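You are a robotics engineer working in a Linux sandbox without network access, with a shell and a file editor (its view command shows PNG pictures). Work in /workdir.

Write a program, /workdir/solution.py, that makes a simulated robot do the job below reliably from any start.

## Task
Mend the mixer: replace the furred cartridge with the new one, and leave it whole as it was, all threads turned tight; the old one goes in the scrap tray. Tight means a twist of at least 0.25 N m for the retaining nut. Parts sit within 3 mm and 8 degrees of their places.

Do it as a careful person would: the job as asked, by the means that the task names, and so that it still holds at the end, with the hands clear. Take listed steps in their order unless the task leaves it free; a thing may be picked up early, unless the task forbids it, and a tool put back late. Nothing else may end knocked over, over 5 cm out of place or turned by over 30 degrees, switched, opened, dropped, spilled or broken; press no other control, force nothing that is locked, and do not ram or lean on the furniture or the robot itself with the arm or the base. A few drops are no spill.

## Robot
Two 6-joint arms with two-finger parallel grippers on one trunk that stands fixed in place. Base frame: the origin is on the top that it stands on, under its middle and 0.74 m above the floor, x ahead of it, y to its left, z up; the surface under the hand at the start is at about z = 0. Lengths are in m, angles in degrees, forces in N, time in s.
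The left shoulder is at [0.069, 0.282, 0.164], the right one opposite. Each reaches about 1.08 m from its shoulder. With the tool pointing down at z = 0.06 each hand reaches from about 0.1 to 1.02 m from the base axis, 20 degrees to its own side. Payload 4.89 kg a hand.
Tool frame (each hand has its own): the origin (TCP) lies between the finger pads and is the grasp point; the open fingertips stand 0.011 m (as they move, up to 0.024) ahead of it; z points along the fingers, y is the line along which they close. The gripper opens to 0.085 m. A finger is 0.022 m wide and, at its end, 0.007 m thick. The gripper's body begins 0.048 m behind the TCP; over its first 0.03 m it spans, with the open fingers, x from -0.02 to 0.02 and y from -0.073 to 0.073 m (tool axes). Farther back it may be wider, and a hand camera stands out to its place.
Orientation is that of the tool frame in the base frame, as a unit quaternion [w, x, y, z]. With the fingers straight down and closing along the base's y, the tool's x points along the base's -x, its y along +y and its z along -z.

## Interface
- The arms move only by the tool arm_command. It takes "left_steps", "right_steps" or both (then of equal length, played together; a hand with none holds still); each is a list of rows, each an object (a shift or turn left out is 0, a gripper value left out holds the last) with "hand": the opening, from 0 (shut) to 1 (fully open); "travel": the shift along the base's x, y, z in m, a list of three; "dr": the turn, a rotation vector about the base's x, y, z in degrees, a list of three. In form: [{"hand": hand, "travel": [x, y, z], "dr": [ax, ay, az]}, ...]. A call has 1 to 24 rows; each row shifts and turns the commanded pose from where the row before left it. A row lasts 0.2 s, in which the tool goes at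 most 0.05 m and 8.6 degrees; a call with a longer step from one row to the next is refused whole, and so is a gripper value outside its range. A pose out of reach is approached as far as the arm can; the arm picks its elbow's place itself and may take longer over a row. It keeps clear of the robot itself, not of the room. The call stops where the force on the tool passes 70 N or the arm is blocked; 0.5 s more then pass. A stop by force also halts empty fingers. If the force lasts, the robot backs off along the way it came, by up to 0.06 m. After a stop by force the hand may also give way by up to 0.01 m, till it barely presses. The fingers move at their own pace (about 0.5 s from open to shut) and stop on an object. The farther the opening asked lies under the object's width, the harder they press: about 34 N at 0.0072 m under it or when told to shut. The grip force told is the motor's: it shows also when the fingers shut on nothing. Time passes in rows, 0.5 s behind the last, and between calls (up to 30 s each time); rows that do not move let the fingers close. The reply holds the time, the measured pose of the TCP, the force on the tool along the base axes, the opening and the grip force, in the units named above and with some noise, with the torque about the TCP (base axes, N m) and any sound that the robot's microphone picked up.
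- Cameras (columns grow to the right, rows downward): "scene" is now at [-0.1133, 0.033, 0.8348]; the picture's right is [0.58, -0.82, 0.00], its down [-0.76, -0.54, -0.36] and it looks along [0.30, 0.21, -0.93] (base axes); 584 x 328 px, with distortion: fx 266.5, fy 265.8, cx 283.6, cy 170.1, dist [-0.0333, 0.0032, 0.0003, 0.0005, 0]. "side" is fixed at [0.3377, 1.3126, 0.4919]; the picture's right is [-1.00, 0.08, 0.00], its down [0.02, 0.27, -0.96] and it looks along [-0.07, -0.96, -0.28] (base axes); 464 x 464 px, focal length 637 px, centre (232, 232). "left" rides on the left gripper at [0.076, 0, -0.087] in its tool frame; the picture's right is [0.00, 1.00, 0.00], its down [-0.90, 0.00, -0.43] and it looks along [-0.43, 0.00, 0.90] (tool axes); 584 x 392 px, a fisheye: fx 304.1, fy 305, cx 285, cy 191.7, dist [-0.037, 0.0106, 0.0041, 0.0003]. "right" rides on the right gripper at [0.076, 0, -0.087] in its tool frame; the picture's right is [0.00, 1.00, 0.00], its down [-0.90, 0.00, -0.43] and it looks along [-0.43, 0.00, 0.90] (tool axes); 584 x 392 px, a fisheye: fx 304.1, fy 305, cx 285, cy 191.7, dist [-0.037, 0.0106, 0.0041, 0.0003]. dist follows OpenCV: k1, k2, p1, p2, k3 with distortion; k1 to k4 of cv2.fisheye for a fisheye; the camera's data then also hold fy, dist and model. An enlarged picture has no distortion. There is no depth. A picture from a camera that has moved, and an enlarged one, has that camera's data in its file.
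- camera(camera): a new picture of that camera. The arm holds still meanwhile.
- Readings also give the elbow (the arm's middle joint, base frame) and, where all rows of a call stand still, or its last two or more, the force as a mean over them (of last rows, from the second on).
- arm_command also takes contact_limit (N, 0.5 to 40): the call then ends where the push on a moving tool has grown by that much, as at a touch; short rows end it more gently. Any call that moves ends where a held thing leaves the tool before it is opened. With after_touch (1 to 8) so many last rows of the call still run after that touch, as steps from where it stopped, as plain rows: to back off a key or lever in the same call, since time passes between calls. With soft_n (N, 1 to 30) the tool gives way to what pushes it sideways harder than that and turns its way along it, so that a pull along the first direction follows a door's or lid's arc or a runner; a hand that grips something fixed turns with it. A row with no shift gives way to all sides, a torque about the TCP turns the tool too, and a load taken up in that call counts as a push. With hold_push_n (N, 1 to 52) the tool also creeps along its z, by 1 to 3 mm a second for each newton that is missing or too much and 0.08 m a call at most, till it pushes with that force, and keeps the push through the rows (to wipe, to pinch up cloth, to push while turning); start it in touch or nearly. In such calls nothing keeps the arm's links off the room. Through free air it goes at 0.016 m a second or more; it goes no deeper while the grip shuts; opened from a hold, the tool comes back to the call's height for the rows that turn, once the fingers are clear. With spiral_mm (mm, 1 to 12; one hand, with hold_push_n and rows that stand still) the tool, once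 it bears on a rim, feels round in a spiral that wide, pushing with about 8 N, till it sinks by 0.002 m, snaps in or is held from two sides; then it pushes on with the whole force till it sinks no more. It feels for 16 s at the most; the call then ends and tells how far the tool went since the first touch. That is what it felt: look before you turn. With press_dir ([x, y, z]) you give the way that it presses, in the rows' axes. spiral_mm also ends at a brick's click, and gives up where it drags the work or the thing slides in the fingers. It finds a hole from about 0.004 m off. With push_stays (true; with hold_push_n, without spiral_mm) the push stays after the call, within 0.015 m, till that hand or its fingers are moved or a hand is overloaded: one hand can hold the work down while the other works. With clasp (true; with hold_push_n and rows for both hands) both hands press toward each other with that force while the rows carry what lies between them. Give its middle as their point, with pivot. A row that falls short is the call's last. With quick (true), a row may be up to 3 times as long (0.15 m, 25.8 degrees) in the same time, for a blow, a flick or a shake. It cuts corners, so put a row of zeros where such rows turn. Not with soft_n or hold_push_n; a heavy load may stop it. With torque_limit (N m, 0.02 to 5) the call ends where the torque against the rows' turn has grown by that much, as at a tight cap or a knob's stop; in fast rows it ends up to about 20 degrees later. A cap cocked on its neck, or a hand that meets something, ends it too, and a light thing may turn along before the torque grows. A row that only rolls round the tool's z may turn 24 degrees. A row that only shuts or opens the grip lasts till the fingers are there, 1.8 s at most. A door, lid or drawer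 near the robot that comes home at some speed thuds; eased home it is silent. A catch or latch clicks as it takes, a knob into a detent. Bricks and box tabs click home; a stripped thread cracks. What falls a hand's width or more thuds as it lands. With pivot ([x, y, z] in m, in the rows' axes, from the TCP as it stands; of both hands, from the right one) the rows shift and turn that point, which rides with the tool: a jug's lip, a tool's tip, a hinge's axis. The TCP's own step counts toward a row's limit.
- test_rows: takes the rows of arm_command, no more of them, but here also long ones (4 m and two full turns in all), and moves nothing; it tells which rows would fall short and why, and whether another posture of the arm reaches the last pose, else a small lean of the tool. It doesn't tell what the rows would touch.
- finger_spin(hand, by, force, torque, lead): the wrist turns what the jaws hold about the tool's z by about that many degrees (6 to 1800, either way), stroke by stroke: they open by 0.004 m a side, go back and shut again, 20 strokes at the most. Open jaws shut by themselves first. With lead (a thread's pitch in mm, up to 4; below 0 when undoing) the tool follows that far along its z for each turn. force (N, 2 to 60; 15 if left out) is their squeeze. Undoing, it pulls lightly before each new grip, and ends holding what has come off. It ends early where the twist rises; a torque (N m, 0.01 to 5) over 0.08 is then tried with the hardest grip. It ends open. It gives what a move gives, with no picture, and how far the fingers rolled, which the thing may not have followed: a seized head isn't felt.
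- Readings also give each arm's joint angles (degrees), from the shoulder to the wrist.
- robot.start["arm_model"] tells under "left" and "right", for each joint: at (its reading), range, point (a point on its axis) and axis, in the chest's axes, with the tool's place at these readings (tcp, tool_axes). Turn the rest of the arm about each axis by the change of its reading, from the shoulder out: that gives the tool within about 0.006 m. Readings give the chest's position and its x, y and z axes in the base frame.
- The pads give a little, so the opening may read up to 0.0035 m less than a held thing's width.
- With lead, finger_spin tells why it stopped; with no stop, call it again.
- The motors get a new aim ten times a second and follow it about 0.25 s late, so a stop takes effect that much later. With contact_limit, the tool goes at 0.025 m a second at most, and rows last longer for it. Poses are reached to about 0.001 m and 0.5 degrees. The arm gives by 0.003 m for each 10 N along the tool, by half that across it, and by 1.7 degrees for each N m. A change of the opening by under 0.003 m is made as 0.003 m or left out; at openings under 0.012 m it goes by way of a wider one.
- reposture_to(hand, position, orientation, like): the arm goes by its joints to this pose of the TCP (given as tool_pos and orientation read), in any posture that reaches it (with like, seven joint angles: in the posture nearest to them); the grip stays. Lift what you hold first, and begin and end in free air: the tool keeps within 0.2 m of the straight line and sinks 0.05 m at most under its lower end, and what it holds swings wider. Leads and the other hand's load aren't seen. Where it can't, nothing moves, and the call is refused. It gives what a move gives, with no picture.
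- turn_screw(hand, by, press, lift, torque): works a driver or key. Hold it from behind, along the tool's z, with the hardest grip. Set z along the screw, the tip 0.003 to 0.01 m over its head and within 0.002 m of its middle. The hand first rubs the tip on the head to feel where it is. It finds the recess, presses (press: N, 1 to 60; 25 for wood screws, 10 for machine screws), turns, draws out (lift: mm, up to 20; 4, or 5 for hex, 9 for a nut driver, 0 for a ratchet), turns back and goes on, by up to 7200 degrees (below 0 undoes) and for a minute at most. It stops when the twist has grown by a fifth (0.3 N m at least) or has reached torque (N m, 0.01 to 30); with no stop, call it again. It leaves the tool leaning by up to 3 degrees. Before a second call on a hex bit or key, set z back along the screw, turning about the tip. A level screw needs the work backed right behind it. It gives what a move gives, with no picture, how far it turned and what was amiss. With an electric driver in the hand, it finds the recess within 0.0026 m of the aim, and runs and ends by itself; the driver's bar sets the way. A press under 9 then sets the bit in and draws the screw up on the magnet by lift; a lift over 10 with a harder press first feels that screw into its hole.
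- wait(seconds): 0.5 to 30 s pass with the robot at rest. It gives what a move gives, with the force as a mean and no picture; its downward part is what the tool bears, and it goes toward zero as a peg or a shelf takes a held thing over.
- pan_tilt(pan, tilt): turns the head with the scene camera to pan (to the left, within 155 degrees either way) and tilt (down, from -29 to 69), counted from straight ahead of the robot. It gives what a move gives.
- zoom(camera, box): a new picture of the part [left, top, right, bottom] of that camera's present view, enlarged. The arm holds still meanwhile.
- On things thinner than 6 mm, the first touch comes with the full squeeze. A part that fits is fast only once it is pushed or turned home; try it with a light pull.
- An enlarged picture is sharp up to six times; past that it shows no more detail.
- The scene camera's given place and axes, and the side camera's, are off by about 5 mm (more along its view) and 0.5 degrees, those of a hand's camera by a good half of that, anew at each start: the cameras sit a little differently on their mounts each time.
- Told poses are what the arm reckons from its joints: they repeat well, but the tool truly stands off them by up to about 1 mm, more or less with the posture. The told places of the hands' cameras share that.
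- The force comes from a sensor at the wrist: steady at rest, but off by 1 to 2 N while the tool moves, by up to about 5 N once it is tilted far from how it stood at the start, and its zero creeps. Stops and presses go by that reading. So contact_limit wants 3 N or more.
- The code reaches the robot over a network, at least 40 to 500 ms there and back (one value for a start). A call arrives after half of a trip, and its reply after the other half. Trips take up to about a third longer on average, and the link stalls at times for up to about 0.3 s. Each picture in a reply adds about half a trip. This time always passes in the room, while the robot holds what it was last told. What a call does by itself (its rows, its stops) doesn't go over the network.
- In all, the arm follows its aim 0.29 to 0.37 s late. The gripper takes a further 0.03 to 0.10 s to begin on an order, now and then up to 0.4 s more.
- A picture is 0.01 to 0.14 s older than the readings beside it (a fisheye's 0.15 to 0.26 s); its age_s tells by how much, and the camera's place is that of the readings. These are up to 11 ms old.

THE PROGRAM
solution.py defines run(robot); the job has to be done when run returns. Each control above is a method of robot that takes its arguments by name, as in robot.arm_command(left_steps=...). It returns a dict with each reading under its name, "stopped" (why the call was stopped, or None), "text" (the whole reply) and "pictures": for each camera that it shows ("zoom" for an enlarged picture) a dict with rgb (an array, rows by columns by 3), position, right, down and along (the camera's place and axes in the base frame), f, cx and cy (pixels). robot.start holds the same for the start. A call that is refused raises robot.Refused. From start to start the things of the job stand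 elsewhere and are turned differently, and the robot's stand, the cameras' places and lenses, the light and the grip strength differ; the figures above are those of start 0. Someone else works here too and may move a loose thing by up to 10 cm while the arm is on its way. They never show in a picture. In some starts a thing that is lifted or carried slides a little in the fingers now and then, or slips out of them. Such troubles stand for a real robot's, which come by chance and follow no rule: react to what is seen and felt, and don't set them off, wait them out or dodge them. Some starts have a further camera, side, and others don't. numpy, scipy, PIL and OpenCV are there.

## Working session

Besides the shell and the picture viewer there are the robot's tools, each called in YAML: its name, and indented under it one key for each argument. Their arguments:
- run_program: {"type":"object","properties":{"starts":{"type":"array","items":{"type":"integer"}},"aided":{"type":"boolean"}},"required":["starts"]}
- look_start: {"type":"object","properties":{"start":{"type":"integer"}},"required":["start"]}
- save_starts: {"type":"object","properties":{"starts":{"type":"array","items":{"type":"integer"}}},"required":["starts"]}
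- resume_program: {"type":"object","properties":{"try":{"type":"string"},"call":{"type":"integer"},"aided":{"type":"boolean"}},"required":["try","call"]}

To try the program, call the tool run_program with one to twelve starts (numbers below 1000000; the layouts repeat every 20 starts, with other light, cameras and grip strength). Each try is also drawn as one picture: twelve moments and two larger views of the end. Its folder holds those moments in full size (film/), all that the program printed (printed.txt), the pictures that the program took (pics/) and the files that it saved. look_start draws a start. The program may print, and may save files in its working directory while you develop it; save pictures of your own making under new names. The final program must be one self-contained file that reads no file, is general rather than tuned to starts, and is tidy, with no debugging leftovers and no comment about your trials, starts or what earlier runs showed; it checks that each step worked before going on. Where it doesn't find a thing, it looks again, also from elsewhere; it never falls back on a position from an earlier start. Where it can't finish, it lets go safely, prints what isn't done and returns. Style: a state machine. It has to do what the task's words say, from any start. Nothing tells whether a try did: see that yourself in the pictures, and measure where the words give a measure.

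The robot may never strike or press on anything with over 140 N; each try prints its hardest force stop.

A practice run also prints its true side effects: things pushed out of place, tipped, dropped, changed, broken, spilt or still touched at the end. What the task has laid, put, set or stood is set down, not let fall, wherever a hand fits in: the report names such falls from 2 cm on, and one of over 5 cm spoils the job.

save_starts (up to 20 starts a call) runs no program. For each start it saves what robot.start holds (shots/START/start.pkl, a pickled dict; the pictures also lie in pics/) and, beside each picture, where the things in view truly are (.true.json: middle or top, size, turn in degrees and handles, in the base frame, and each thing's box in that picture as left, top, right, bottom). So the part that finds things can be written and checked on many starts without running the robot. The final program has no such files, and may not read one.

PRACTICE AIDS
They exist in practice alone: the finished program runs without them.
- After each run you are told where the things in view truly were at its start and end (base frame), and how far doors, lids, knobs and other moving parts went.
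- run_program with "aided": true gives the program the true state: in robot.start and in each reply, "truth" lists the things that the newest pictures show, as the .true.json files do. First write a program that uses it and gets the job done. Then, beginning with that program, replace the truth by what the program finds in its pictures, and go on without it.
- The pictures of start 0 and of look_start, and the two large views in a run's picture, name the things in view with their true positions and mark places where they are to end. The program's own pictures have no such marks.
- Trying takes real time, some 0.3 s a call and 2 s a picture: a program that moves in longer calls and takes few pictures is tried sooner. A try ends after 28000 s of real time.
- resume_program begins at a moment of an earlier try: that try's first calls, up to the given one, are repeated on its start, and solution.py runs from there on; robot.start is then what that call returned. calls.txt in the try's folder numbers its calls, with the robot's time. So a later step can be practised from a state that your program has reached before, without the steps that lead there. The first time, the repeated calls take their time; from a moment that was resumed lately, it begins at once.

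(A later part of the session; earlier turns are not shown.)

```bash
cd /workdir; d=$(ls -d runs/* | tail -1); cut -c1-210 $d/trace.txt | head -120
```

```text
   1 arm_com l n=24 d=[-569.5  581.4    5.3] r=[  0.    0.  124.5]   -> t=6.4 p=[-0.1017, 0.8933, 0.4504] j6=0.1 F=[0.3, -0.1, -0.9] M=[0.01, 0.03, 0.01] w=0.0851 g=0.0
        true guest room mixer [0.234, 0.125, 0.064] yaw -148.0 tilt 0
        true new cartridge [0.27, 0.379, 0.038] yaw -87.0 tilt 0
        true dome cover [0.246, 0.104, 0.131] yaw -148.0 tilt 0
        true tap lever [0.229, 0.133, 0.167] yaw -148.0 tilt 0
        true scrap tray [0.308, -0.1, 0.015] yaw -106.0 tilt 0
   2 arm_com l n=6 d=[-220.2 -151.3    0. ] r=[ 0.  0. 31.]   -> t=9.2 p=[-0.3227, 0.7415, 0.4504] j6=0.2 F=[0.2, 0.9, -0.7] M=[-0.12, 0.03, -0.01] w=0.0851 g=0.0
   3 arm_com r n=3 d=[-108.5   54.5   64. ] r=[-0.1  0.1 -0. ]   -> t=10.8 p=[0.4498, 0.0001, 0.4198] j6=33.7 F=[-0.2, -0.3, 0.8] M=[0.07, -0.03, 0.02] w=0.0851 g=0.0
   4 pan_til pan=0 tilt=62 -> t=12.4 p=[0.4502, 0.0, 0.4195] j6=33.6 F=[-0.5, -0.2, 0.9] M=[0.06, -0.06, 0.02] w=0.0851 g=0.1
   5 camera camera=scene
   6 zoom camera=scene box=[ 93.29  88.41 428.46 258.99]
# survey 0.6969662308692932 [0.743421052631579, 0.4716981132075472] 0.9745510220527649 0.8687179088592529 [0.2349 0.1036] 121.85340748049465
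# spots [[0.428, 0.064], [0.468, -0.012], [0.512, 0.084], [0.484, -0.096]]
   7 arm_com r n=12 d=[-214.9  103.5 -169.8] r=[  0.1   0.2 -58.1]   -> t=16.8 p=[0.2346, 0.1038, 0.25] j6=115.4 F=[-0.6, 0.2, 0.6] M=[0.0, -0.08, 0.02] w=0.0851 g=0.1
        true spares tray [0.271, 0.379, 0.006] yaw -87.0 tilt 0
        true mixer leaflet [0.474, 0.396, 0.133] yaw -90.0 tilt 0
   8 zoom camera=right box=[203.59  21.93 367.27 239.58]
   9 arm_com r n=5 d=[0. 0. 0.] r=[ 0.  0. 72.]   -> t=18.9 p=[0.2345, 0.1037, 0.249] j6=43.6 F=[-0.5, 0.1, 0.8] M=[-0.01, -0.07, 0.04] w=0.0851 g=0.0
  10 zoom camera=right box=[188.96  23.35 402.91 250.62]
  11 arm_com r n=5 d=[0. 0. 0.] r=[ 0.  0. 72.]   -> t=21.1 p=[0.2345, 0.1035, 0.2499] j6=-28.2 F=[-0.6, 0.2, 0.8] M=[-0.03, -0.07, 0.03] w=0.0851 g=0.1
  12 zoom camera=right box=[180.08  22.49 400.93 254.71]
# cal 0.9388145315487572 [2.8744 0.0754 4.6437] [-0.0786  0.0122 -0.0373] [0.2469 0.1047 0.    ] 121.35778348453343 [-0.0321 -0.0976]
  13 arm_com r n=6 d=[0. 0. 0.] r=[   0.    0. -144.]   -> t=23.7 p=[0.2345, 0.1036, 0.2494] j6=115.8 F=[-0.4, 0.2, 0.2] M=[-0.01, -0.06, 0.01] w=0.0851 g=0.1
# == off lever 23.7
  14 arm_com r n=1 d=[ 12.3   0.8 -30.4] r=[-0.2 -0.3 -0.2] [64.0]  -> t=25.3 p=[0.2472, 0.1038, 0.2191] j6=114.7 F=[-0.1, -0.1, 0.8] M=[0.02, -0.01, 0.02] w=0.0644 g=0.1
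  15 arm_com r n=9 d=[ -0.4   0.6 -42.5] r=[ 0.1  0.1 -0.3]  contact_limit=8 -> t=27.9 p=[0.2472, 0.1047, 0.1769] j6=115.2 F=[0.2, 0.4, 0.7] M=[-0.03, 0.03, 0.02] w=0.0644 g=0.0
#   at lever [-0.4 -0.3 -0.3]
  16 arm_com r n=1 d=[0 0 0] r=[0 0 0] [38.0]  -> t=29.1 p=[0.2467, 0.1047, 0.177] j6=115.2 F=[-2.0, -1.2, 1.2] M=[-0.07, 0.11, 0.03] w=0.0479 g=30.0
        true guest room mixer [0.234, 0.125, 0.064] yaw -149.0 tilt 0
        true dome cover [0.246, 0.104, 0.131] yaw -149.0 tilt 0
        true tap lever [0.229, 0.133, 0.167] yaw -149.0 tilt 0
  17 arm_com r n=4 d=[0.  0.  3.6] r=[0. 0. 0.]   -> t=30.8 p=[0.2467, 0.1047, 0.177] j6=115.2 F=[-2.1, 1.6, -6.1] M=[-0.02, 0.08, 0.03] w=0.0479 g=30.1
  18 arm_com r n=8 d=[0. 0. 0.] r=[0. 0. 0.]   -> t=33.2 p=[0.2469, 0.1049, 0.1802] j6=115.1 F=[-2.9, -1.2, 0.6] M=[-0.04, 0.1, 0.02] w=0.0479 g=30.1
        >> heard: pop
        true tap lever [0.229, 0.133, 0.171] yaw -149.0 tilt 0
  19 arm_com r n=7 d=[ 0.  0. 12.] r=[-0. -0.  0.]  contact_limit=8 -> t=35.4 p=[0.2468, 0.1048, 0.1925] j6=115.1 F=[-0.4, -0.2, -1.5] M=[0.01, -0.05, 0.01] w=0.0479 g=30.3
        true tap lever [0.229, 0.133, 0.183] yaw -149.0 tilt 0
  20 arm_com r n=2 d=[ 0.1  0.1 42.5] r=[0.1 0.2 0. ]   -> t=36.6 p=[0.2473, 0.1054, 0.2355] j6=115.1 F=[-0.5, -0.4, -1.1] M=[0.03, -0.07, 0.03] w=0.0479 g=29.5
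        true tap lever [0.23, 0.134, 0.226] yaw -149.0 tilt 0
  21 zoom camera=right box=[175.38 175.67 376.7  342.39]
  22 arm_com r n=14 d=[ 236.7 -201.4 -149.9] r=[-0.1 -0.3 58.8]   -> t=40.7 p=[0.4848, -0.0962, 0.0848] j6=23.0 F=[-0.7, 0.7, -0.2] M=[-0.09, -0.09, 0.03] w=0.0479 g=29.9
        true tap lever [0.451, -0.096, 0.075] yaw -90.0 tilt 0
        true fire extinguisher [0.599, -0.291, -0.03] yaw 180.0 tilt 0
        true tape carton [0.26, -0.36, 0.021] yaw -79.0 tilt 0
  23 arm_com r n=2 d=[ -0.8   0.2 -55.2] r=[ 0.5 -0.  -0. ]   -> t=41.9 p=[0.4831, -0.0956, 0.0298] j6=22.9 F=[-0.4, 0.2, 0.1] M=[-0.05, -0.05, 0.03] w=0.0479 g=29.4
        true tap lever [0.449, -0.096, 0.02] yaw -90.0 tilt 0
  24 arm_com r n=9 d=[ 0.9 -0.4 -8.2] r=[-0.2  0.  -0. ]  contact_limit=4 -> t=44.1 p=[0.4842, -0.0955, 0.026] j6=22.8 F=[0.1, 0.3, 1.2] M=[-0.05, -0.02, 0.01] w=0.0479 g=29.6
        STOP stopped in row 8 (right hand): the force on the tool changed by as much as was asked; the commanded pose now lies on the row's line, as far along as the tool got
        true tap lever [0.45, -0.096, 0.016] yaw -90.0 tilt 0
#   laid lever [0.2 0.5 0.4]
  25 arm_com r n=1 d=[0 0 0] r=[0 0 0] [64.0]  -> t=45.3 p=[0.4841, -0.0956, 0.0259] j6=22.8 F=[-0.4, -0.1, 0.6] M=[0.0, -0.04, 0.01] w=0.064 g=0.1
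  26 arm_com r n=4 d=[20.   0.  82.1] r=[-0.1  0.  -0. ]   -> t=46.9 p=[0.5036, -0.0964, 0.1083] j6=21.9 F=[-0.6, 0.2, -0.3] M=[-0.03, -0.07, 0.01] w=0.064 g=0.0
  27 zoom camera=right box=[201.06   0.   359.85 220.91]
  28 arm_com r n=4 d=[-102.7   80.5  126.7] r=[-0.1  0.  -0. ] [85.0]  -> t=48.9 p=[0.4004, -0.0155, 0.235] j6=35.3 F=[0.0, 0.1, 0.3] M=[0.0, 0.01, 0.0] w=0.0851 g=0.2
# == off dome 48.9
  29 arm_com r n=10 d=[-153.7  119.8    0. ] r=[  0.2   0.1 -58.6]   -> t=51.7 p=[0.2473, 0.1047, 0.2347] j6=114.8 F=[-0.5, -0.4, 0.5] M=[0.07, -0.05, 0.01] w=0.0851 g=0.1
  30 zoom camera=right box=[195.32  15.89 369.59 226.53]
        true thrust ring [0.246, 0.104, 0.133] yaw -148.0 tilt 0
        true retaining nut [0.246, 0.104, 0.13] yaw -148.0 tilt 0
        true furred cartridge [0.246, 0.105, 0.133] yaw -149.0 tilt 0
#   mixer before dome 1.0 [-0.3   0.19 -0.15] 0.03
  31 zoom camera=right box=[227.36 123.53 331.1  225.29]
  32 arm_com r n=2 d=[ -0.5  -0.6 -51.7] r=[-0.  -0.2 -0.1] [68.0]  -> t=53.6 p=[0.2465, 0.104, 0.1826] j6=115.5 F=[0.1, 0.4, 0.8] M=[-0.04, 0.03, 0.01] w=0.068 g=0.1
  33 arm_com r n=8 d=[  0.3   0.1 -39.6] r=[0.  0.3 0.4]  contact_limit=8 -> t=56.0 p=[0.2464, 0.104, 0.144] j6=114.8 F=[0.2, 0.9, 1.0] M=[-0.11, 0.04, 0.04] w=0.068 g=0.0
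#   at dome [ 0.4  0.1 -1. ]
  34 arm_com r n=1 d=[0 0 0] r=[0 0 0] [42.0]  -> t=57.2 p=[0.2468, 0.1042, 0.1444] j6=114.8 F=[1.7, 1.1, 1.3] M=[0.01, -0.04, 0.01] w=0.0521 g=30.3
        true thrust ring [0.247, 0.104, 0.133] yaw -149.0 tilt 0
        true retaining nut [0.246, 0.104, 0.13] yaw -149.0 tilt 0
  35 arm_com r n=4 d=[0.  0.  3.6] r=[0. 0. 0.]   -> t=58.8 p=[0.2468, 0.1042, 0.1444] j6=114.8 F=[0.8, 1.1, -8.5] M=[0.02, -0.03, 0.01] w=0.0521 g=30.2
  36 arm_com r n=8 d=[0. 0. 0.] r=[0. 0. 0.]   -> t=61.2 p=[0.2469, 0.1036, 0.1474] j6=114.8 F=[-0.3, 0.5, 0.3] M=[-0.06, -0.04, 0.03] w=0.0521 g=30.4
        >> heard: pop
        true dome cover [0.247, 0.104, 0.134] yaw -148.0 tilt 0
  37 arm_com r n=7 d=[ 0.  0. 12.] r=[ 0. -0. -0.]  contact_limit=8 -> t=63.5 p=[0.247, 0.1042, 0.1596] j6=114.8 F=[0.1, 0.0, 0.0] M=[0.01, 0.01, 0.01] w=0.0521 g=30.3
        true dome cover [0.247, 0.104, 0.147] yaw -148.0 tilt 0
  38 arm_com r n=3 d=[-0.1 -0.6 75.4] r=[ 0. -0. -0.]   -> t=64.9 p=[0.2465, 0.103, 0.235] j6=114.8 F=[0.1, 0.2, 0.6] M=[-0.03, 0.05, 0.01] w=0.0521 g=30.7
        true dome cover [0.246, 0.103, 0.222] yaw -148.0 tilt 0
  39 zoom camera=right box=[177.75 173.35 374.67 337.96]
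  40 arm_com r n=13 d=[ 265.5  -19.  -147. ] r=[-0.1  0.  58.4]   -> t=68.6 p=[0.5119, 0.0842, 0.0872] j6=36.7 F=[-0.7, 0.0, 0.3] M=[0.01, -0.1, 0.02] w=0.0521 g=30.8
        true dome cover [0.512, 0.084, 0.074] yaw -90.0 tilt 0
  41 arm_com r n=2 d=[  0.1  -0.2 -55.2] r=[-0.  -0.3 -0. ]   -> t=69.8 p=[0.5119, 0.0843, 0.0324] j6=36.8 F=[-0.4, 0.2, 1.1] M=[-0.03, -0.03, 0.02] w=0.0521 g=30.6
        true dome cover [0.512, 0.084, 0.02] yaw -90.0 tilt 0
  42 arm_com r n=9 d=[ 0.1 -0.3 -8.4] r=[0.1 0.2 0.1]  contact_limit=4 -> t=72.2 p=[0.5122, 0.0843, 0.0293] j6=36.8 F=[0.1, 0.0, 1.6] M=[-0.01, -0.03, 0.02] w=0.0521 g=30.2
        STOP stopped in row 8 (right hand): the force on the tool changed by as much as was asked; the commanded pose now lies on the row's line, as far along as the tool got
        true dome cover [0.512, 0.084, 0.016] yaw -90.0 tilt 0
#   laid dome [0.2 0.3 1.3]
  43 arm_com r n=1 d=[0 0 0] r=[0 0 0] [68.0]  -> t=73.4 p=[0.5121, 0.0843, 0.0292] j6=36.8 F=[-0.3, -0.1, 1.0] M=[0.01, -0.03, 0.03] w=0.068 g=0.1
  44 arm_com r n=4 d=[20.  -0.  78.8] r=[0.1 0.1 0. ]   -> t=75.0 p=[0.532, 0.0841, 0.1078] j6=35.7 F=[-0.2, 0.5, 0.8] M=[-0.08, -0.02, 0.01] w=0.068 g=0.0
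  45 zoom camera=right box=[203.28  81.82 356.97 221.24]
  46 arm_com r n=4 d=[-114.1    8.1  127.2] r=[-0.  -0.2 -0. ] [85.0]  -> t=77.0 p=[0.4175, 0.0919, 0.2358] j6=42.7 F=[0.3, 0.1, 0.8] M=[-0.01, 0.08, 0.01] w=0.0851 g=0.0
# == off nut 77.0
  47 arm_com r n=10 d=[-170.8   12.1   -0.8] r=[ -0.    0.1 -58.6]   -> t=79.8 p=[0.2474, 0.104, 0.2344] j6=115.0 F=[0.3, 0.2, 0.6] M=[-0.01, 0.06, 0.03] w=0.0851 g=0.1
  48 zoom camera=right box=[194.42  13.8  369.31 225.33]
#   mixer before nut 1.0 [0.09 0.05 0.08] -0.03
  49 zoom camera=right box=[229.28 122.77 329.76 218.15]
  50 arm_com r n=2 d=[0. 0. 0.] r=[  0.    0.  -34.8]   -> t=81.7 p=[0.2475, 0.1041, 0.2344] j6=149.9 F=[0.3, 0.3, 0.4] M=[-0.01, 0.07, 0.02] w=0.0851 g=0.1
  51 arm_com r n=2 d=[ -0.8   0.1 -58.4] r=[ 0.2 -0.1  0. ] [63.0]  -> t=82.9 p=[0.2465, 0.104, 0.1763] j6=149.9 F=[-0.8, 0.1, 1.2] M=[-0.02, -0.11, 0.01] w=0.0634 g=0.0
  52 arm_com r n=7 d=[  0.2   0.2 -33.3] r=[-0.   0.2 -0.1]  contact_limit=8 -> t=85.3 p=[0.2466, 0.1041, 0.1426] j6=149.8 F=[-0.8, -0.3, 1.6] M=[0.05, -0.09, 0.02] w=0.0634 g=0.2
#   at nut [0.1 0.1 0.4]
  53 arm_com r n=1 d=[0 0 0] r=[0 0 0] [37.0]  -> t=86.5 p=[0.2465, 0.104, 0.1427] j6=149.7 F=[-0.5, -0.3, 2.4] M=[-0.14, -0.13, 0.04] w=0.0475 g=32.9
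        true thrust ring [0.246, 0.104, 0.133] yaw -149.0 tilt 0
  54 arm_com r n=5 d=[0.  0.  0.1] r=[ 0.  0. 24.]   -> t=88.3 p=[0.2465, 0.1041, 0.1427] j6=125.9 F=[0.6, 1.4, 0.5] M=[-0.07, 0.0, 0.05] w=0.0475 g=32.6
        true guest room mixer [0.234, 0.124, 0.064] yaw -149.0 tilt 0
        true thrust ring [0.246, 0.104, 0.133] yaw -148.0 tilt 0
        true retaining nut [0.246, 0.104, 0.13] yaw -125.0 tilt 0
        true furred cartridge [0.246, 0.105, 0.133] yaw -148.0 tilt 0
  55 arm_com r n=12 d=[0.  0.  1.1] r=[  0.   0. 264.]   -> t=91.5 p=[0.2467, 0.1042, 0.144] j6=-138.0 F=[-0.7, -0.4, 2.7] M=[-0.23, 0.09, 0.04] w=0.0475 g=32.9
        true guest room mixer [0.234, 0.125, 0.064] yaw -149.0 tilt 0
        true retaining nut [0.246, 0.104, 0.131] yaw 139.0 tilt 0
  56 arm_com r n=1 d=[0 0 0] r=[0 0 0] [60.0]  -> t=92.7 p=[0.2467, 0.1042, 0.144] j6=-138.0 F=[-0.6, 0.3, 0.8] M=[-0.04, -0.06, 0.01] w=0.0597 g=0.1
  57 arm_com r n=13 d=[0. 0. 0.] r=[   0.    0. -288.]   -> t=96.1 p=[0.2467, 0.1043, 0.1437] j6=149.8 F=[-0.3, -0.3, 0.8] M=[0.04, -0.05, 0.02] w=0.0601 g=0.1
  58 arm_com r n=1 d=[0 0 0] r=[0 0 0] [37.0]  -> t=97.3 p=[0.2467, 0.1042, 0.1439] j6=149.8 F=[1.8, -0.1, 0.8] M=[0.03, 0.21, -0.03] w=0.0475 g=33.4
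        true guest room mixer [0.234, 0.124, 0.064] yaw -149.0 tilt 0
        true thrust ring [0.246, 0.104, 0.133] yaw -149.0 tilt 0
        true furred cartridge [0.246, 0.105, 0.133] yaw -149.0 tilt 0
  59 arm_com r n=13 d=[0.  0.  1.2] r=[  0.   0. 288.]   -> t=100.8 p=[0.2467, 0.1042, 0.1448] j6=-138.3 F=[-0.5, 0.1, 0.9] M=[0.1, -0.09, 0.0] w=0.0475 g=33.2
        true retaining nut [0.246, 0.104, 0.132] yaw 67.0 tilt 0
  60 arm_com r n=1 d=[0 0 0] r=[0 0 0] [60.0]  -> t=102.0 p=[0.2467, 0.1042, 0.1448] j6=-138.3 F=[0.0, 0.3, 0.3] M=[-0.02, 0.02, 0.01] w=0.0607 g=0.0
  61 arm_com r n=13 d=[0. 0. 0.] r=[   0.    0. -288.]   -> t=105.4 p=[0.2465, 0.1041, 0.1444] j6=149.7 F=[-0.4, 0.3, 0.3] M=[-0.03, -0.04, 0.01] w=0.0607 g=0.1
  62 arm_com r n=1 d=[0 0 0] r=[0 0 0] [37.0]  -> t=106.6 p=[0.2467, 0.1041, 0.1447] j6=149.6 F=[1.1, -0.4, 1.0] M=[-0.03, 0.25, -0.02] w=0.0472 g=32.6
        true thrust ring [0.246, 0.104, 0.133] yaw -148.0 tilt 0
```

```bash
cd /workdir; ls; ls src runs | head -60; cat src/a_geom.py src/b_shapes.py
```

```text
crop.py
dev
lib.py
mk.sh
mont.py
pics
runs
shots
solution.py
src
start0
v
runs:
002_start6
003_start6
004_start6
005_start6
006_start6
007_start6
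008_start6
009_start6
010_start6
011_start6
012_start6
013_start6
014_start6
015_start6
016_start6
017_start1
017_start12
017_start7
018_start3
018_start7
019_start0
019_start16
019_start19
020_start0
020_start16
020_start19
021_start0

src:
a_geom.py
b_shapes.py
c_vision.py
d_arm.py
dev.py
e_job1.py
"""Replaces the cartridge of a basin mixer.

Poses are 4 x 4 matrices in the base frame.  A part's own frame stands in the middle of its
underside, z up and x toward its nose (spout, lug or handle).  Lengths are in m, angles in degrees.
"""
import cv2
import numpy as np
from numpy.linalg import inv, norm
from scipy.spatial.transform import Rotation

MM = 0.001


# ----------------------------------------------------------------------------- poses

def frame(position=(0, 0, 0), yaw=0.0, rotation=None):
    pose = np.eye(4)
    pose[:3, :3] = Rotation.from_euler("z", yaw, degrees=True).as_matrix() if rotation is None else rotation
    pose[:3, 3] = position
    return pose


def turned(vector):
    return frame(rotation=Rotation.from_rotvec(vector, degrees=True).as_matrix())


def nudge(x):
    """The pose change made of a shift in mm and a rotation vector."""
    return frame(np.asarray(x[:3]) * MM) @ turned(x[3:6])


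def raised(pose, height):
    return frame((0, 0, height)) @ pose


def apply(pose, points):
    return np.asarray(points) @ pose[:3, :3].T + pose[:3, 3]


def yaw_of(pose):
    return np.degrees(np.arctan2(pose[1, 0] - pose[0, 1] * np.sign(pose[2, 2]),
                                 pose[0, 0] + pose[1, 1] * np.sign(pose[2, 2])))


def lean_of(pose):
    return np.degrees(np.arccos(np.clip(pose[2, 2], -1, 1)))


def wrapped(angle):
    return (angle + 180) % 360 - 180


def rotation_between(a, b):
    return Rotation.from_matrix(b[:3, :3] @ a[:3, :3].T).as_rotvec(degrees=True)


def corners(x, y, z):
    return np.array([(a, b, c) for a in x for b in y for c in z])


FLIP = np.diag([1.0, -1.0, -1.0, 1.0])


def downward(position, yaw):
    """A tool pose with the fingers down and the camera toward yaw."""
    return frame(position, yaw) @ FLIP


# ----------------------------------------------------------------------------- shapes
# An edge is a list of rows: point, outward direction, tangent, and the tint that its inner side
# has more of than its outer side (ANY where every change of colour will do).

ANY, BLUE, RED, PALE, NOT_GREEN = (0, 0, 0), (-0.7, 0, 0.7), (0.8, -0.4, -0.4), (0.9, 0, -0.3), (0, -0.7, 0.7)


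def edge(points, outward, tangents, tint):
    return np.hstack([np.broadcast_to(np.asarray(a, float), (len(points), 3))
                      for a in (points, outward, tangents, tint)])


def circle(radius, z, tint=ANY, centre=(0, 0), count=60):
    angle = (np.arange(count) + 0.5) / count * 2 * np.pi
    radial = np.stack([np.cos(angle), np.sin(angle), 0 * angle], 1)
    return edge(radial * radius + [*centre, z], radial, np.cross([0, 0, 1], radial), tint)


def line(a, b, outward, tint=ANY, count=12):
    a, b = np.array(a, float), np.array(b, float)
    return edge(a + np.outer((np.arange(count) + 0.5) / count, b - a), outward, (b - a) / norm(b - a), tint)


def rectangle(x0, x1, half, z, tint=ANY, count=12):
    return np.vstack([line((x0, s * half, z), (x1, s * half, z), (0, s, 0), tint, count) for s in (-1, 1)]
                     + [line((x, -half, z), (x, half, z), (s, 0, 0), tint, count) for x, s in ((x0, -1), (x1, 1))])


def tube(radius, z0, z1, bore=-1.0):
    def inside(p):
        r = np.hypot(p[..., 0], p[..., 1])
        return (p[..., 2] > z0) & (p[..., 2] < z1) & (r < radius) & (r > bore)
    return inside


def block(x0, x1, y0, y1, z0, z1):
    return lambda p: np.all((p > (x0, y0, z0)) & (p < (x1, y1, z1)), axis=-1)


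def placed(solids, pose):
    """The solids of a thing whose frame stands at pose."""
    back = inv(pose)
    return [lambda p, solid=solid: solid(apply(back, p)) for solid in solids]


def hidden(points, eye, solids):
    """Which of the points the solids hide from the eye."""
    way = eye - points
    reach = norm(way, axis=1, keepdims=True)
    steps = np.concatenate([np.arange(1.2, 20, 1.0), np.arange(20, 300, 3.0)]) * MM
    rays = points[:, None] + np.minimum(steps / reach, 0.85)[..., None] * way[:, None]
    return np.any([solid(rays).any(1) for solid in solids] + [np.zeros(len(points), bool)], axis=0)


class Shape:
    """What a thing looks like: its edges as seen from an eye, and the solids that hide them (in mm)."""

    def __init__(self, edges, solids):
        self.edges = edges
        self.solids = [lambda p, solid=solid: solid(p / MM) for solid in solids]

    def visible(self, view, pose):
        eye = apply(inv(pose), view.pose[:3, 3])
        edges = np.vstack(self.edges(eye / MM)) * np.repeat([MM, 1, 1, 1], 3)
        points = apply(pose, edges[:, :3])
        covered = hidden(edges[:, :3], eye, self.solids) | hidden(points, view.pose[:3, 3], view.blinds)
        return edges[~covered & view.shows(view.pixels(points))]


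def plate_edges(eye):
    return ([rectangle(-69.7, 109.7, 74.7, 13.8, BLUE, 30), rectangle(86, 102.2, 55.3, 13.8, PALE, 14)]
            + [circle(4.6, 32.3, PALE, (x, y), 12) for x in (-29, 29) for y in (-29, 29)])


def dots(z):
    return [circle(2.97, z, BLUE, (0, 6), 20), circle(2.97, z, RED, (0, -6), 20)]


def cartridge_edges(eye):
    return [circle(17.5, 30.1, NOT_GREEN), circle(12, 30.1, PALE, count=48), circle(12, 49.4, count=48),
            rectangle(-4.5, 4.5, 4.5, 67.8, count=6), line((19.5, -3, 22), (19.5, 3, 22), (1, 0, 0), PALE, 8),
            *[line((19, s * 3.87, 23), (19, s * 3.87, 26), (0, s, 0), PALE, 6) for s in (-1, 1)]]


TAP = [tube(32, 30, 45), tube(28, 30, 150), block(0, 122, -18, 18, 70, 112)]
HANDLE = [tube(25, 150, 175.5), block(15, 96, -16, 16, 160, 188)]
PLATE = Shape(plate_edges, TAP)
WHOLE_MIXER = Shape(lambda eye: plate_edges(eye) + dots(176.3), TAP + HANDLE)
CARTRIDGE = Shape(cartridge_edges, [tube(17.1, 0, 29.6), tube(11.6, 0, 49.2), block(-4.2, 4.2, -4.2, 4.2, 0, 67.5)])
```

```bash
cd /workdir; cat src/c_vision.py src/d_arm.py
```

```text
# ----------------------------------------------------------------------------- seeing

class View:
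    """An enlarged picture with the pose of its camera and the solids that stand in its way."""

    def __init__(self, picture, pose, blinds=()):
        self.rgb = cv2.GaussianBlur(picture["rgb"].astype(np.float32), (0, 0), 0.8)
        self.f, self.centre = picture["f"], np.array([picture["cx"], picture["cy"]])
        self.pose, self.blinds = pose, list(blinds)

    def pixels(self, points, pose=None):
        local = apply(inv(self.pose if pose is None else pose), points)
        return self.f * local[..., :2] / np.maximum(local[..., 2:], MM) + self.centre

    def shows(self, pixels):
        return np.all((pixels > 2) & (pixels < np.array(self.rgb.shape[1::-1]) - 3), axis=-1)

    def colours(self, pixels):
        flat = pixels.reshape(-1, 2).astype(np.float32)
        padded = np.pad(flat, ((0, -len(flat) % 1024), (0, 0))).reshape(-1, 1024, 2)
        found = cv2.remap(self.rgb, padded, None, cv2.INTER_LINEAR, borderMode=cv2.BORDER_REPLICATE)
        return found.reshape(-1, 3)[:len(flat)].reshape(pixels.shape[:-1] + (3,))

    def scale(self, point):
        """Pixels to the metre at that point."""
        return self.f / apply(inv(self.pose), point)[2]


def camera_pose(picture):
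    axes = np.array([picture["right"], picture["down"], picture["along"]]).T
    return frame(picture["position"], rotation=Rotation.from_matrix(axes).as_matrix())


def drawn(view, pose, edges):
    """Pixels, outward normals and tangents of the edges in the picture."""
    pixels = view.pixels(apply(pose, edges[:, :3]))
    along = view.pixels(apply(pose, edges[:, :3] + 0.1 * MM * edges[:, 6:9])) - pixels
    along /= norm(along, axis=1, keepdims=True) + 1e-12
    normals = along[:, ::-1] * [1, -1]
    out = view.pixels(apply(pose, edges[:, :3] + 0.1 * MM * edges[:, 3:6])) - pixels
    return pixels, normals * np.where(np.sum(normals * out, 1) < 0, -1, 1)[:, None], along


def contrast(step, tint):
    """How strong an edge is whose inner side has that much more colour than its outer side."""
    return np.where(np.any(tint, -1), np.sum(step * tint, -1), norm(step, axis=-1) / np.sqrt(3))


def match(view, pose, edges, reach):
    """For each edge point the best edge of the picture within reach: pixel, normal, weight."""
    pixels, normals, along = drawn(view, pose, edges)
    far = max(3.0, reach * view.scale(apply(pose, edges[:, :3].mean(0))))
    offsets = np.arange(-np.ceil(far) - 1, np.ceil(far) + 1.1, 0.5)
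    strips = (pixels[:, None, None] + offsets[:, None, None] * normals[:, None, None]
              + np.arange(-2, 3)[:, None] * along[:, None, None])
    profile = view.colours(strips).mean(2)
    strength = contrast(profile[:, :-4] - profile[:, 4:], edges[:, None, 9:12])
    before, here, after, offsets = strength[:, :-2], strength[:, 1:-1], strength[:, 2:], offsets[3:-3]
    peaks = (here >= before) & (here > after) & (here > 3)
    best = np.arange(len(edges)), np.argmax(peaks * here * np.exp(-(offsets / far) ** 2), 1)
    bend = np.minimum(before[best] - 2 * here[best] + after[best], -1e-6)
    shift = peaks[best] * (offsets[best[1]] + 0.25 * (before[best] - after[best]) / bend)
    return pixels + shift[:, None] * normals, normals, peaks[best] * np.minimum(here[best] / 12, 1)


def fit(views, shape, pose, spread, reach, mount_spread=(1e-6,) * 6):
    """Lays the shape's edges on those of the pictures.

    spread tells how far the pose may be off along and about its own axes (mm, degrees), and
    mount_spread the same for the camera.  Returns the pose, the share of the edges that was
    found, and the change to the camera's pose.
    """
    sigma, x = np.concatenate([spread, mount_spread]), np.zeros(12)
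    cameras = [view.pose for view in views]
    reaches = [reach * 0.6 ** k for k in range(12) if reach * 0.6 ** k > 0.8 * MM] + [0.8 * MM, 0.6 * MM]
    for reach in reaches:
        now, found = pose @ nudge(x), []
        for view, camera in zip(views, cameras):
            view.pose = camera @ nudge(x[6:])
            edges = shape.visible(view, now)
            if len(edges) < 12:
                return now, 0.0, np.eye(4)
            found.append((view, camera, edges[:, :3], view.scale(apply(now, edges[:, :3].mean(0))),
                          *match(view, now, edges, reach)))

        def misses(x):
            return np.concatenate([
                np.sum((view.pixels(apply(pose @ nudge(x), points), camera @ nudge(x[6:])) - pixels) * normals, 1) / scale
                for view, camera, points, scale, pixels, normals, _ in found])

        strengths = np.concatenate([f[-1] for f in found])
        miss = misses(x)
        slopes = np.stack([(misses(x + 0.01 * unit) - miss) / 0.01 for unit in np.eye(12)], 1)
        for _ in range(4):
            weights = strengths / (1 + (miss / (0.35 * reach)) ** 2) ** 2 * 20 * len(views) / len(miss) / (0.1 * MM) ** 2
            step = -np.linalg.solve(slopes.T @ (weights[:, None] * slopes) + np.diag(sigma ** -2),
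                                    slopes.T @ (weights * miss) + x / sigma ** 2)
            x, miss = x + step, miss + slopes @ step
    close = max(0.35 * MM, 0.7 / min(f[3] for f in found))
    return pose @ nudge(x), float(np.mean((strengths > 0) & (np.abs(miss) < close))), nudge(x[6:])


class Map:
    """The table from above, as a picture shows it at one height, sorted by colour."""
    CELL = 0.004

    def __init__(self, view, height, x=(0.04, 0.76), y=(-0.46, 0.62)):
        self.xy = np.stack(np.meshgrid(np.arange(*x, self.CELL), np.arange(*y, self.CELL), indexing="ij"), -1)
        pixels = view.pixels(np.dstack([self.xy, np.full(self.xy.shape[:2], height)]))
        self.seen = view.shows(pixels)
        light = np.log(view.colours(pixels) + 8)
        hue = light[..., [0, 2]] - light[..., [1]]
        warm = self.seen & (hue[..., 0] > 0.05) & (hue[..., 0] < 0.5) & (hue[..., 1] < -0.15)
        red, blue = np.moveaxis(hue - (np.median(hue[warm], axis=0) if warm.sum() > 200 else (0.2, -0.33)), -1, 0)
        self.wood = self.seen & (np.abs(red) < 0.13) & (blue > -0.3) & (blue < 0.14)
        self.blue = self.seen & (blue - red > 0.6) & (blue > 0.35)
        self.red = self.seen & (red > 0.4) & (blue > 0.05)
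        self.green = self.seen & (red < -0.3) & (blue < 0.4)

    def rectangle(self, mask, length, width):
        """The pose of the rectangle that the mask fills best while leaving its surround clear, and its score."""
        cells = int(np.hypot(length, width) / 2 / self.CELL) + 5
        grid = np.stack(np.meshgrid(*[np.arange(-cells, cells + 1) * self.CELL] * 2, indexing="ij"), -1)
        best = None, -1.0
        for yaw in range(0, 180, 4):
            beyond = np.max(np.abs(grid @ frame(yaw=yaw)[:2, :2]) - (length / 2, width / 2), -1)
            inner, surround = beyond < 0, (beyond > 0.002) & (beyond < 0.016)
            kernel = inner / inner.sum() - surround / surround.sum()
            score = cv2.filter2D(mask.astype(np.float32), -1, kernel.astype(np.float32), borderType=cv2.BORDER_REPLICATE)
            at = np.unravel_index(np.argmax(score), score.shape)
            if score[at] > best[1]:
                best = frame([*self.xy[at], 0], yaw), float(score[at])
        return best

    def clearance(self):
        """How far each cell is from anything but bare table."""
        bare = cv2.medianBlur(self.wood.astype(np.uint8), 3)
        return cv2.distanceTransform(np.pad(bare, 1), cv2.DIST_L2, 5)[1:-1, 1:-1] * self.CELL


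# ----------------------------------------------------------------------------- moving

class Trouble(Exception):
    """A step did not work out."""


class Slipped(Trouble):
    """The held part has left the fingers."""


class Arm:
    STROKE = 0.085       # the gripper's widest opening
    STIFFNESS = 3300.0   # N to the metre along the tool
    WRIST_SIDE = 0.133   # how far the tool stands beside the plane of the arm

    def __init__(self, robot, side):
        self.robot, self.side = robot, side
        self.reading, self.sounds = robot.start, []
        self.base = np.array(robot.start["arm_model"][side]["point"][0][:2])
        self.lens = robot.start["pictures"][side]
        self.told_mount = inv(self.pose) @ camera_pose(self.lens)
        self.mount = self.told_mount

    @property
    def pose(self):
        w, x, y, z = self.reading[self.side + "_orientation"]
        return frame(self.reading[self.side + "_tool_pos"], rotation=Rotation.from_quat([x, y, z, w]).as_matrix())

    @property
    def height(self):
        return self.reading[self.side + "_tool_pos"][2]

    @property
    def force(self):
        return np.array(self.reading[self.side + "_force"])

    @property
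    def twist(self):
        return self.reading[self.side + "_moment"][2]

    @property
    def opening(self):
        return self.reading[self.side + "_gripper_width"]

    def middle_yaw(self, position):
        """The yaw of the tool at that place with the last joint in the middle of its range."""
        x, y = position[:2] - self.base
        beside = np.arcsin(min(1.0, self.WRIST_SIDE / np.hypot(x, y)))
        return 180 + np.degrees(np.arctan2(y, x) + (beside if self.side == "left" else -beside))

    def roll(self, pose):
        return wrapped(yaw_of(pose) - self.middle_yaw(pose[:3, 3]))

    def rows(self, goals, pace=0.048):
        """Rows from the present pose through the goals, turning the way that the last joint can."""
        rows, last = [], self.pose
        for goal in goals:
            ends = []
            for pose in (last, goal):
                lean = rotation_between(downward((0, 0, 0), yaw_of(pose)), pose)
                ends.append(np.r_[pose[:3, 3], lean, self.middle_yaw(pose[:3, 3]) + self.roll(pose)])
            way = ends[1] - ends[0]
            count = int(np.ceil(max(norm(way[:3]) / pace, norm(way[3:]) / 8.3, 1e-6)))
            for k in range(1, count + 1):
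                at = ends[0] + way * k / count
                pose = frame(at[:3]) @ turned(at[3:6]) @ downward((0, 0, 0), at[6])
                rows.append(row(pose[:3, 3] - last[:3, 3], rotation_between(last, pose)))
                last = pose
        return rows

    def play(self, rows, **options):
        """Plays the rows; tells whether a touch or a twist has ended them."""
        for first in range(0, len(rows), 24):
            self.reading = self.robot.arm_command(**{self.side + "_steps": rows[first:first + 24]}, **options)
            text, stopped = self.reading["text"], self.reading["stopped"]
            self.sounds += [line[7:] for line in text.splitlines() if line.startswith("heard: ")]
            if "out of reach" in text:
                raise Trouble(f"the {self.side} arm fell short")
            if stopped:
                return True
        return False

    def move(self, *goals, opening=None, rest=1):
        """Goes through free air."""
        rows = self.rows(goals) + [{}] * rest
        if opening is not None:
            rows[0] = dict(rows[0], hand=self.share(opening))
        if self.play(rows):
            raise Trouble(f"the {self.side} arm was stopped: {self.reading['stopped']}")

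    def feel(self, goal, limit, pace):
        """Goes toward the goal till it touches something; tells whether it did."""
        return self.play(self.rows([goal], pace), contact_limit=limit)

    def share(self, opening):
        return float(np.clip(opening / self.STROKE, 0, 1))

    def grip(self, opening):
        self.play([{"hand": self.share(opening)}])

    def reaches(self, *goals):
        rows = self.rows(goals, pace=0.2)
        return "fall short" not in self.robot.test_rows(**{self.side + "_steps": rows[:24]})["text"]

    def look(self, points, blinds=()):
        """An enlarged picture of those points from the hand's camera."""
        local = apply(inv(self.pose @ self.mount), points)
        aside = np.maximum(norm(local[:, :2], axis=1, keepdims=True), 1e-9)
        pixels = self.lens["f"] * np.arctan2(aside, local[:, 2:]) * local[:, :2] / aside
        picture = zoom(self.robot, self.side, self.lens, pixels + (self.lens["cx"], self.lens["cy"]))
        tool = frame(self.pose[:3, 3], rotation=(camera_pose(picture) @ inv(self.told_mount))[:3, :3])
        half = self.opening / 2
        fingers = [block(-0.0125, 0.0125, y, y + 0.012, -0.03, 0.026) for y in (half + 0.0003, -half - 0.0123)]
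        links = [block(-0.022, 0.022, y, y + 0.04, -0.08, -0.005) for y in (half + 0.0003, -half - 0.0403)]
        view = View(picture, tool @ self.mount, [*blinds, *placed(fingers + links, tool)])
        view.tool = tool
        return view


def row(shift=(0, 0, 0), turn=(0, 0, 0)):
    return {"travel": [float(v) for v in shift], "dr": [float(v) for v in turn]}


def zoom(robot, camera, lens, pixels):
    size = np.array(lens["rgb"].shape[1::-1])
    low, high = np.clip(pixels.min(0), 0, size - 40), np.clip(pixels.max(0), 40, size)
    return robot.zoom(camera=camera, box=[float(v) for v in (*low, *high)])["pictures"]["zoom"]
```

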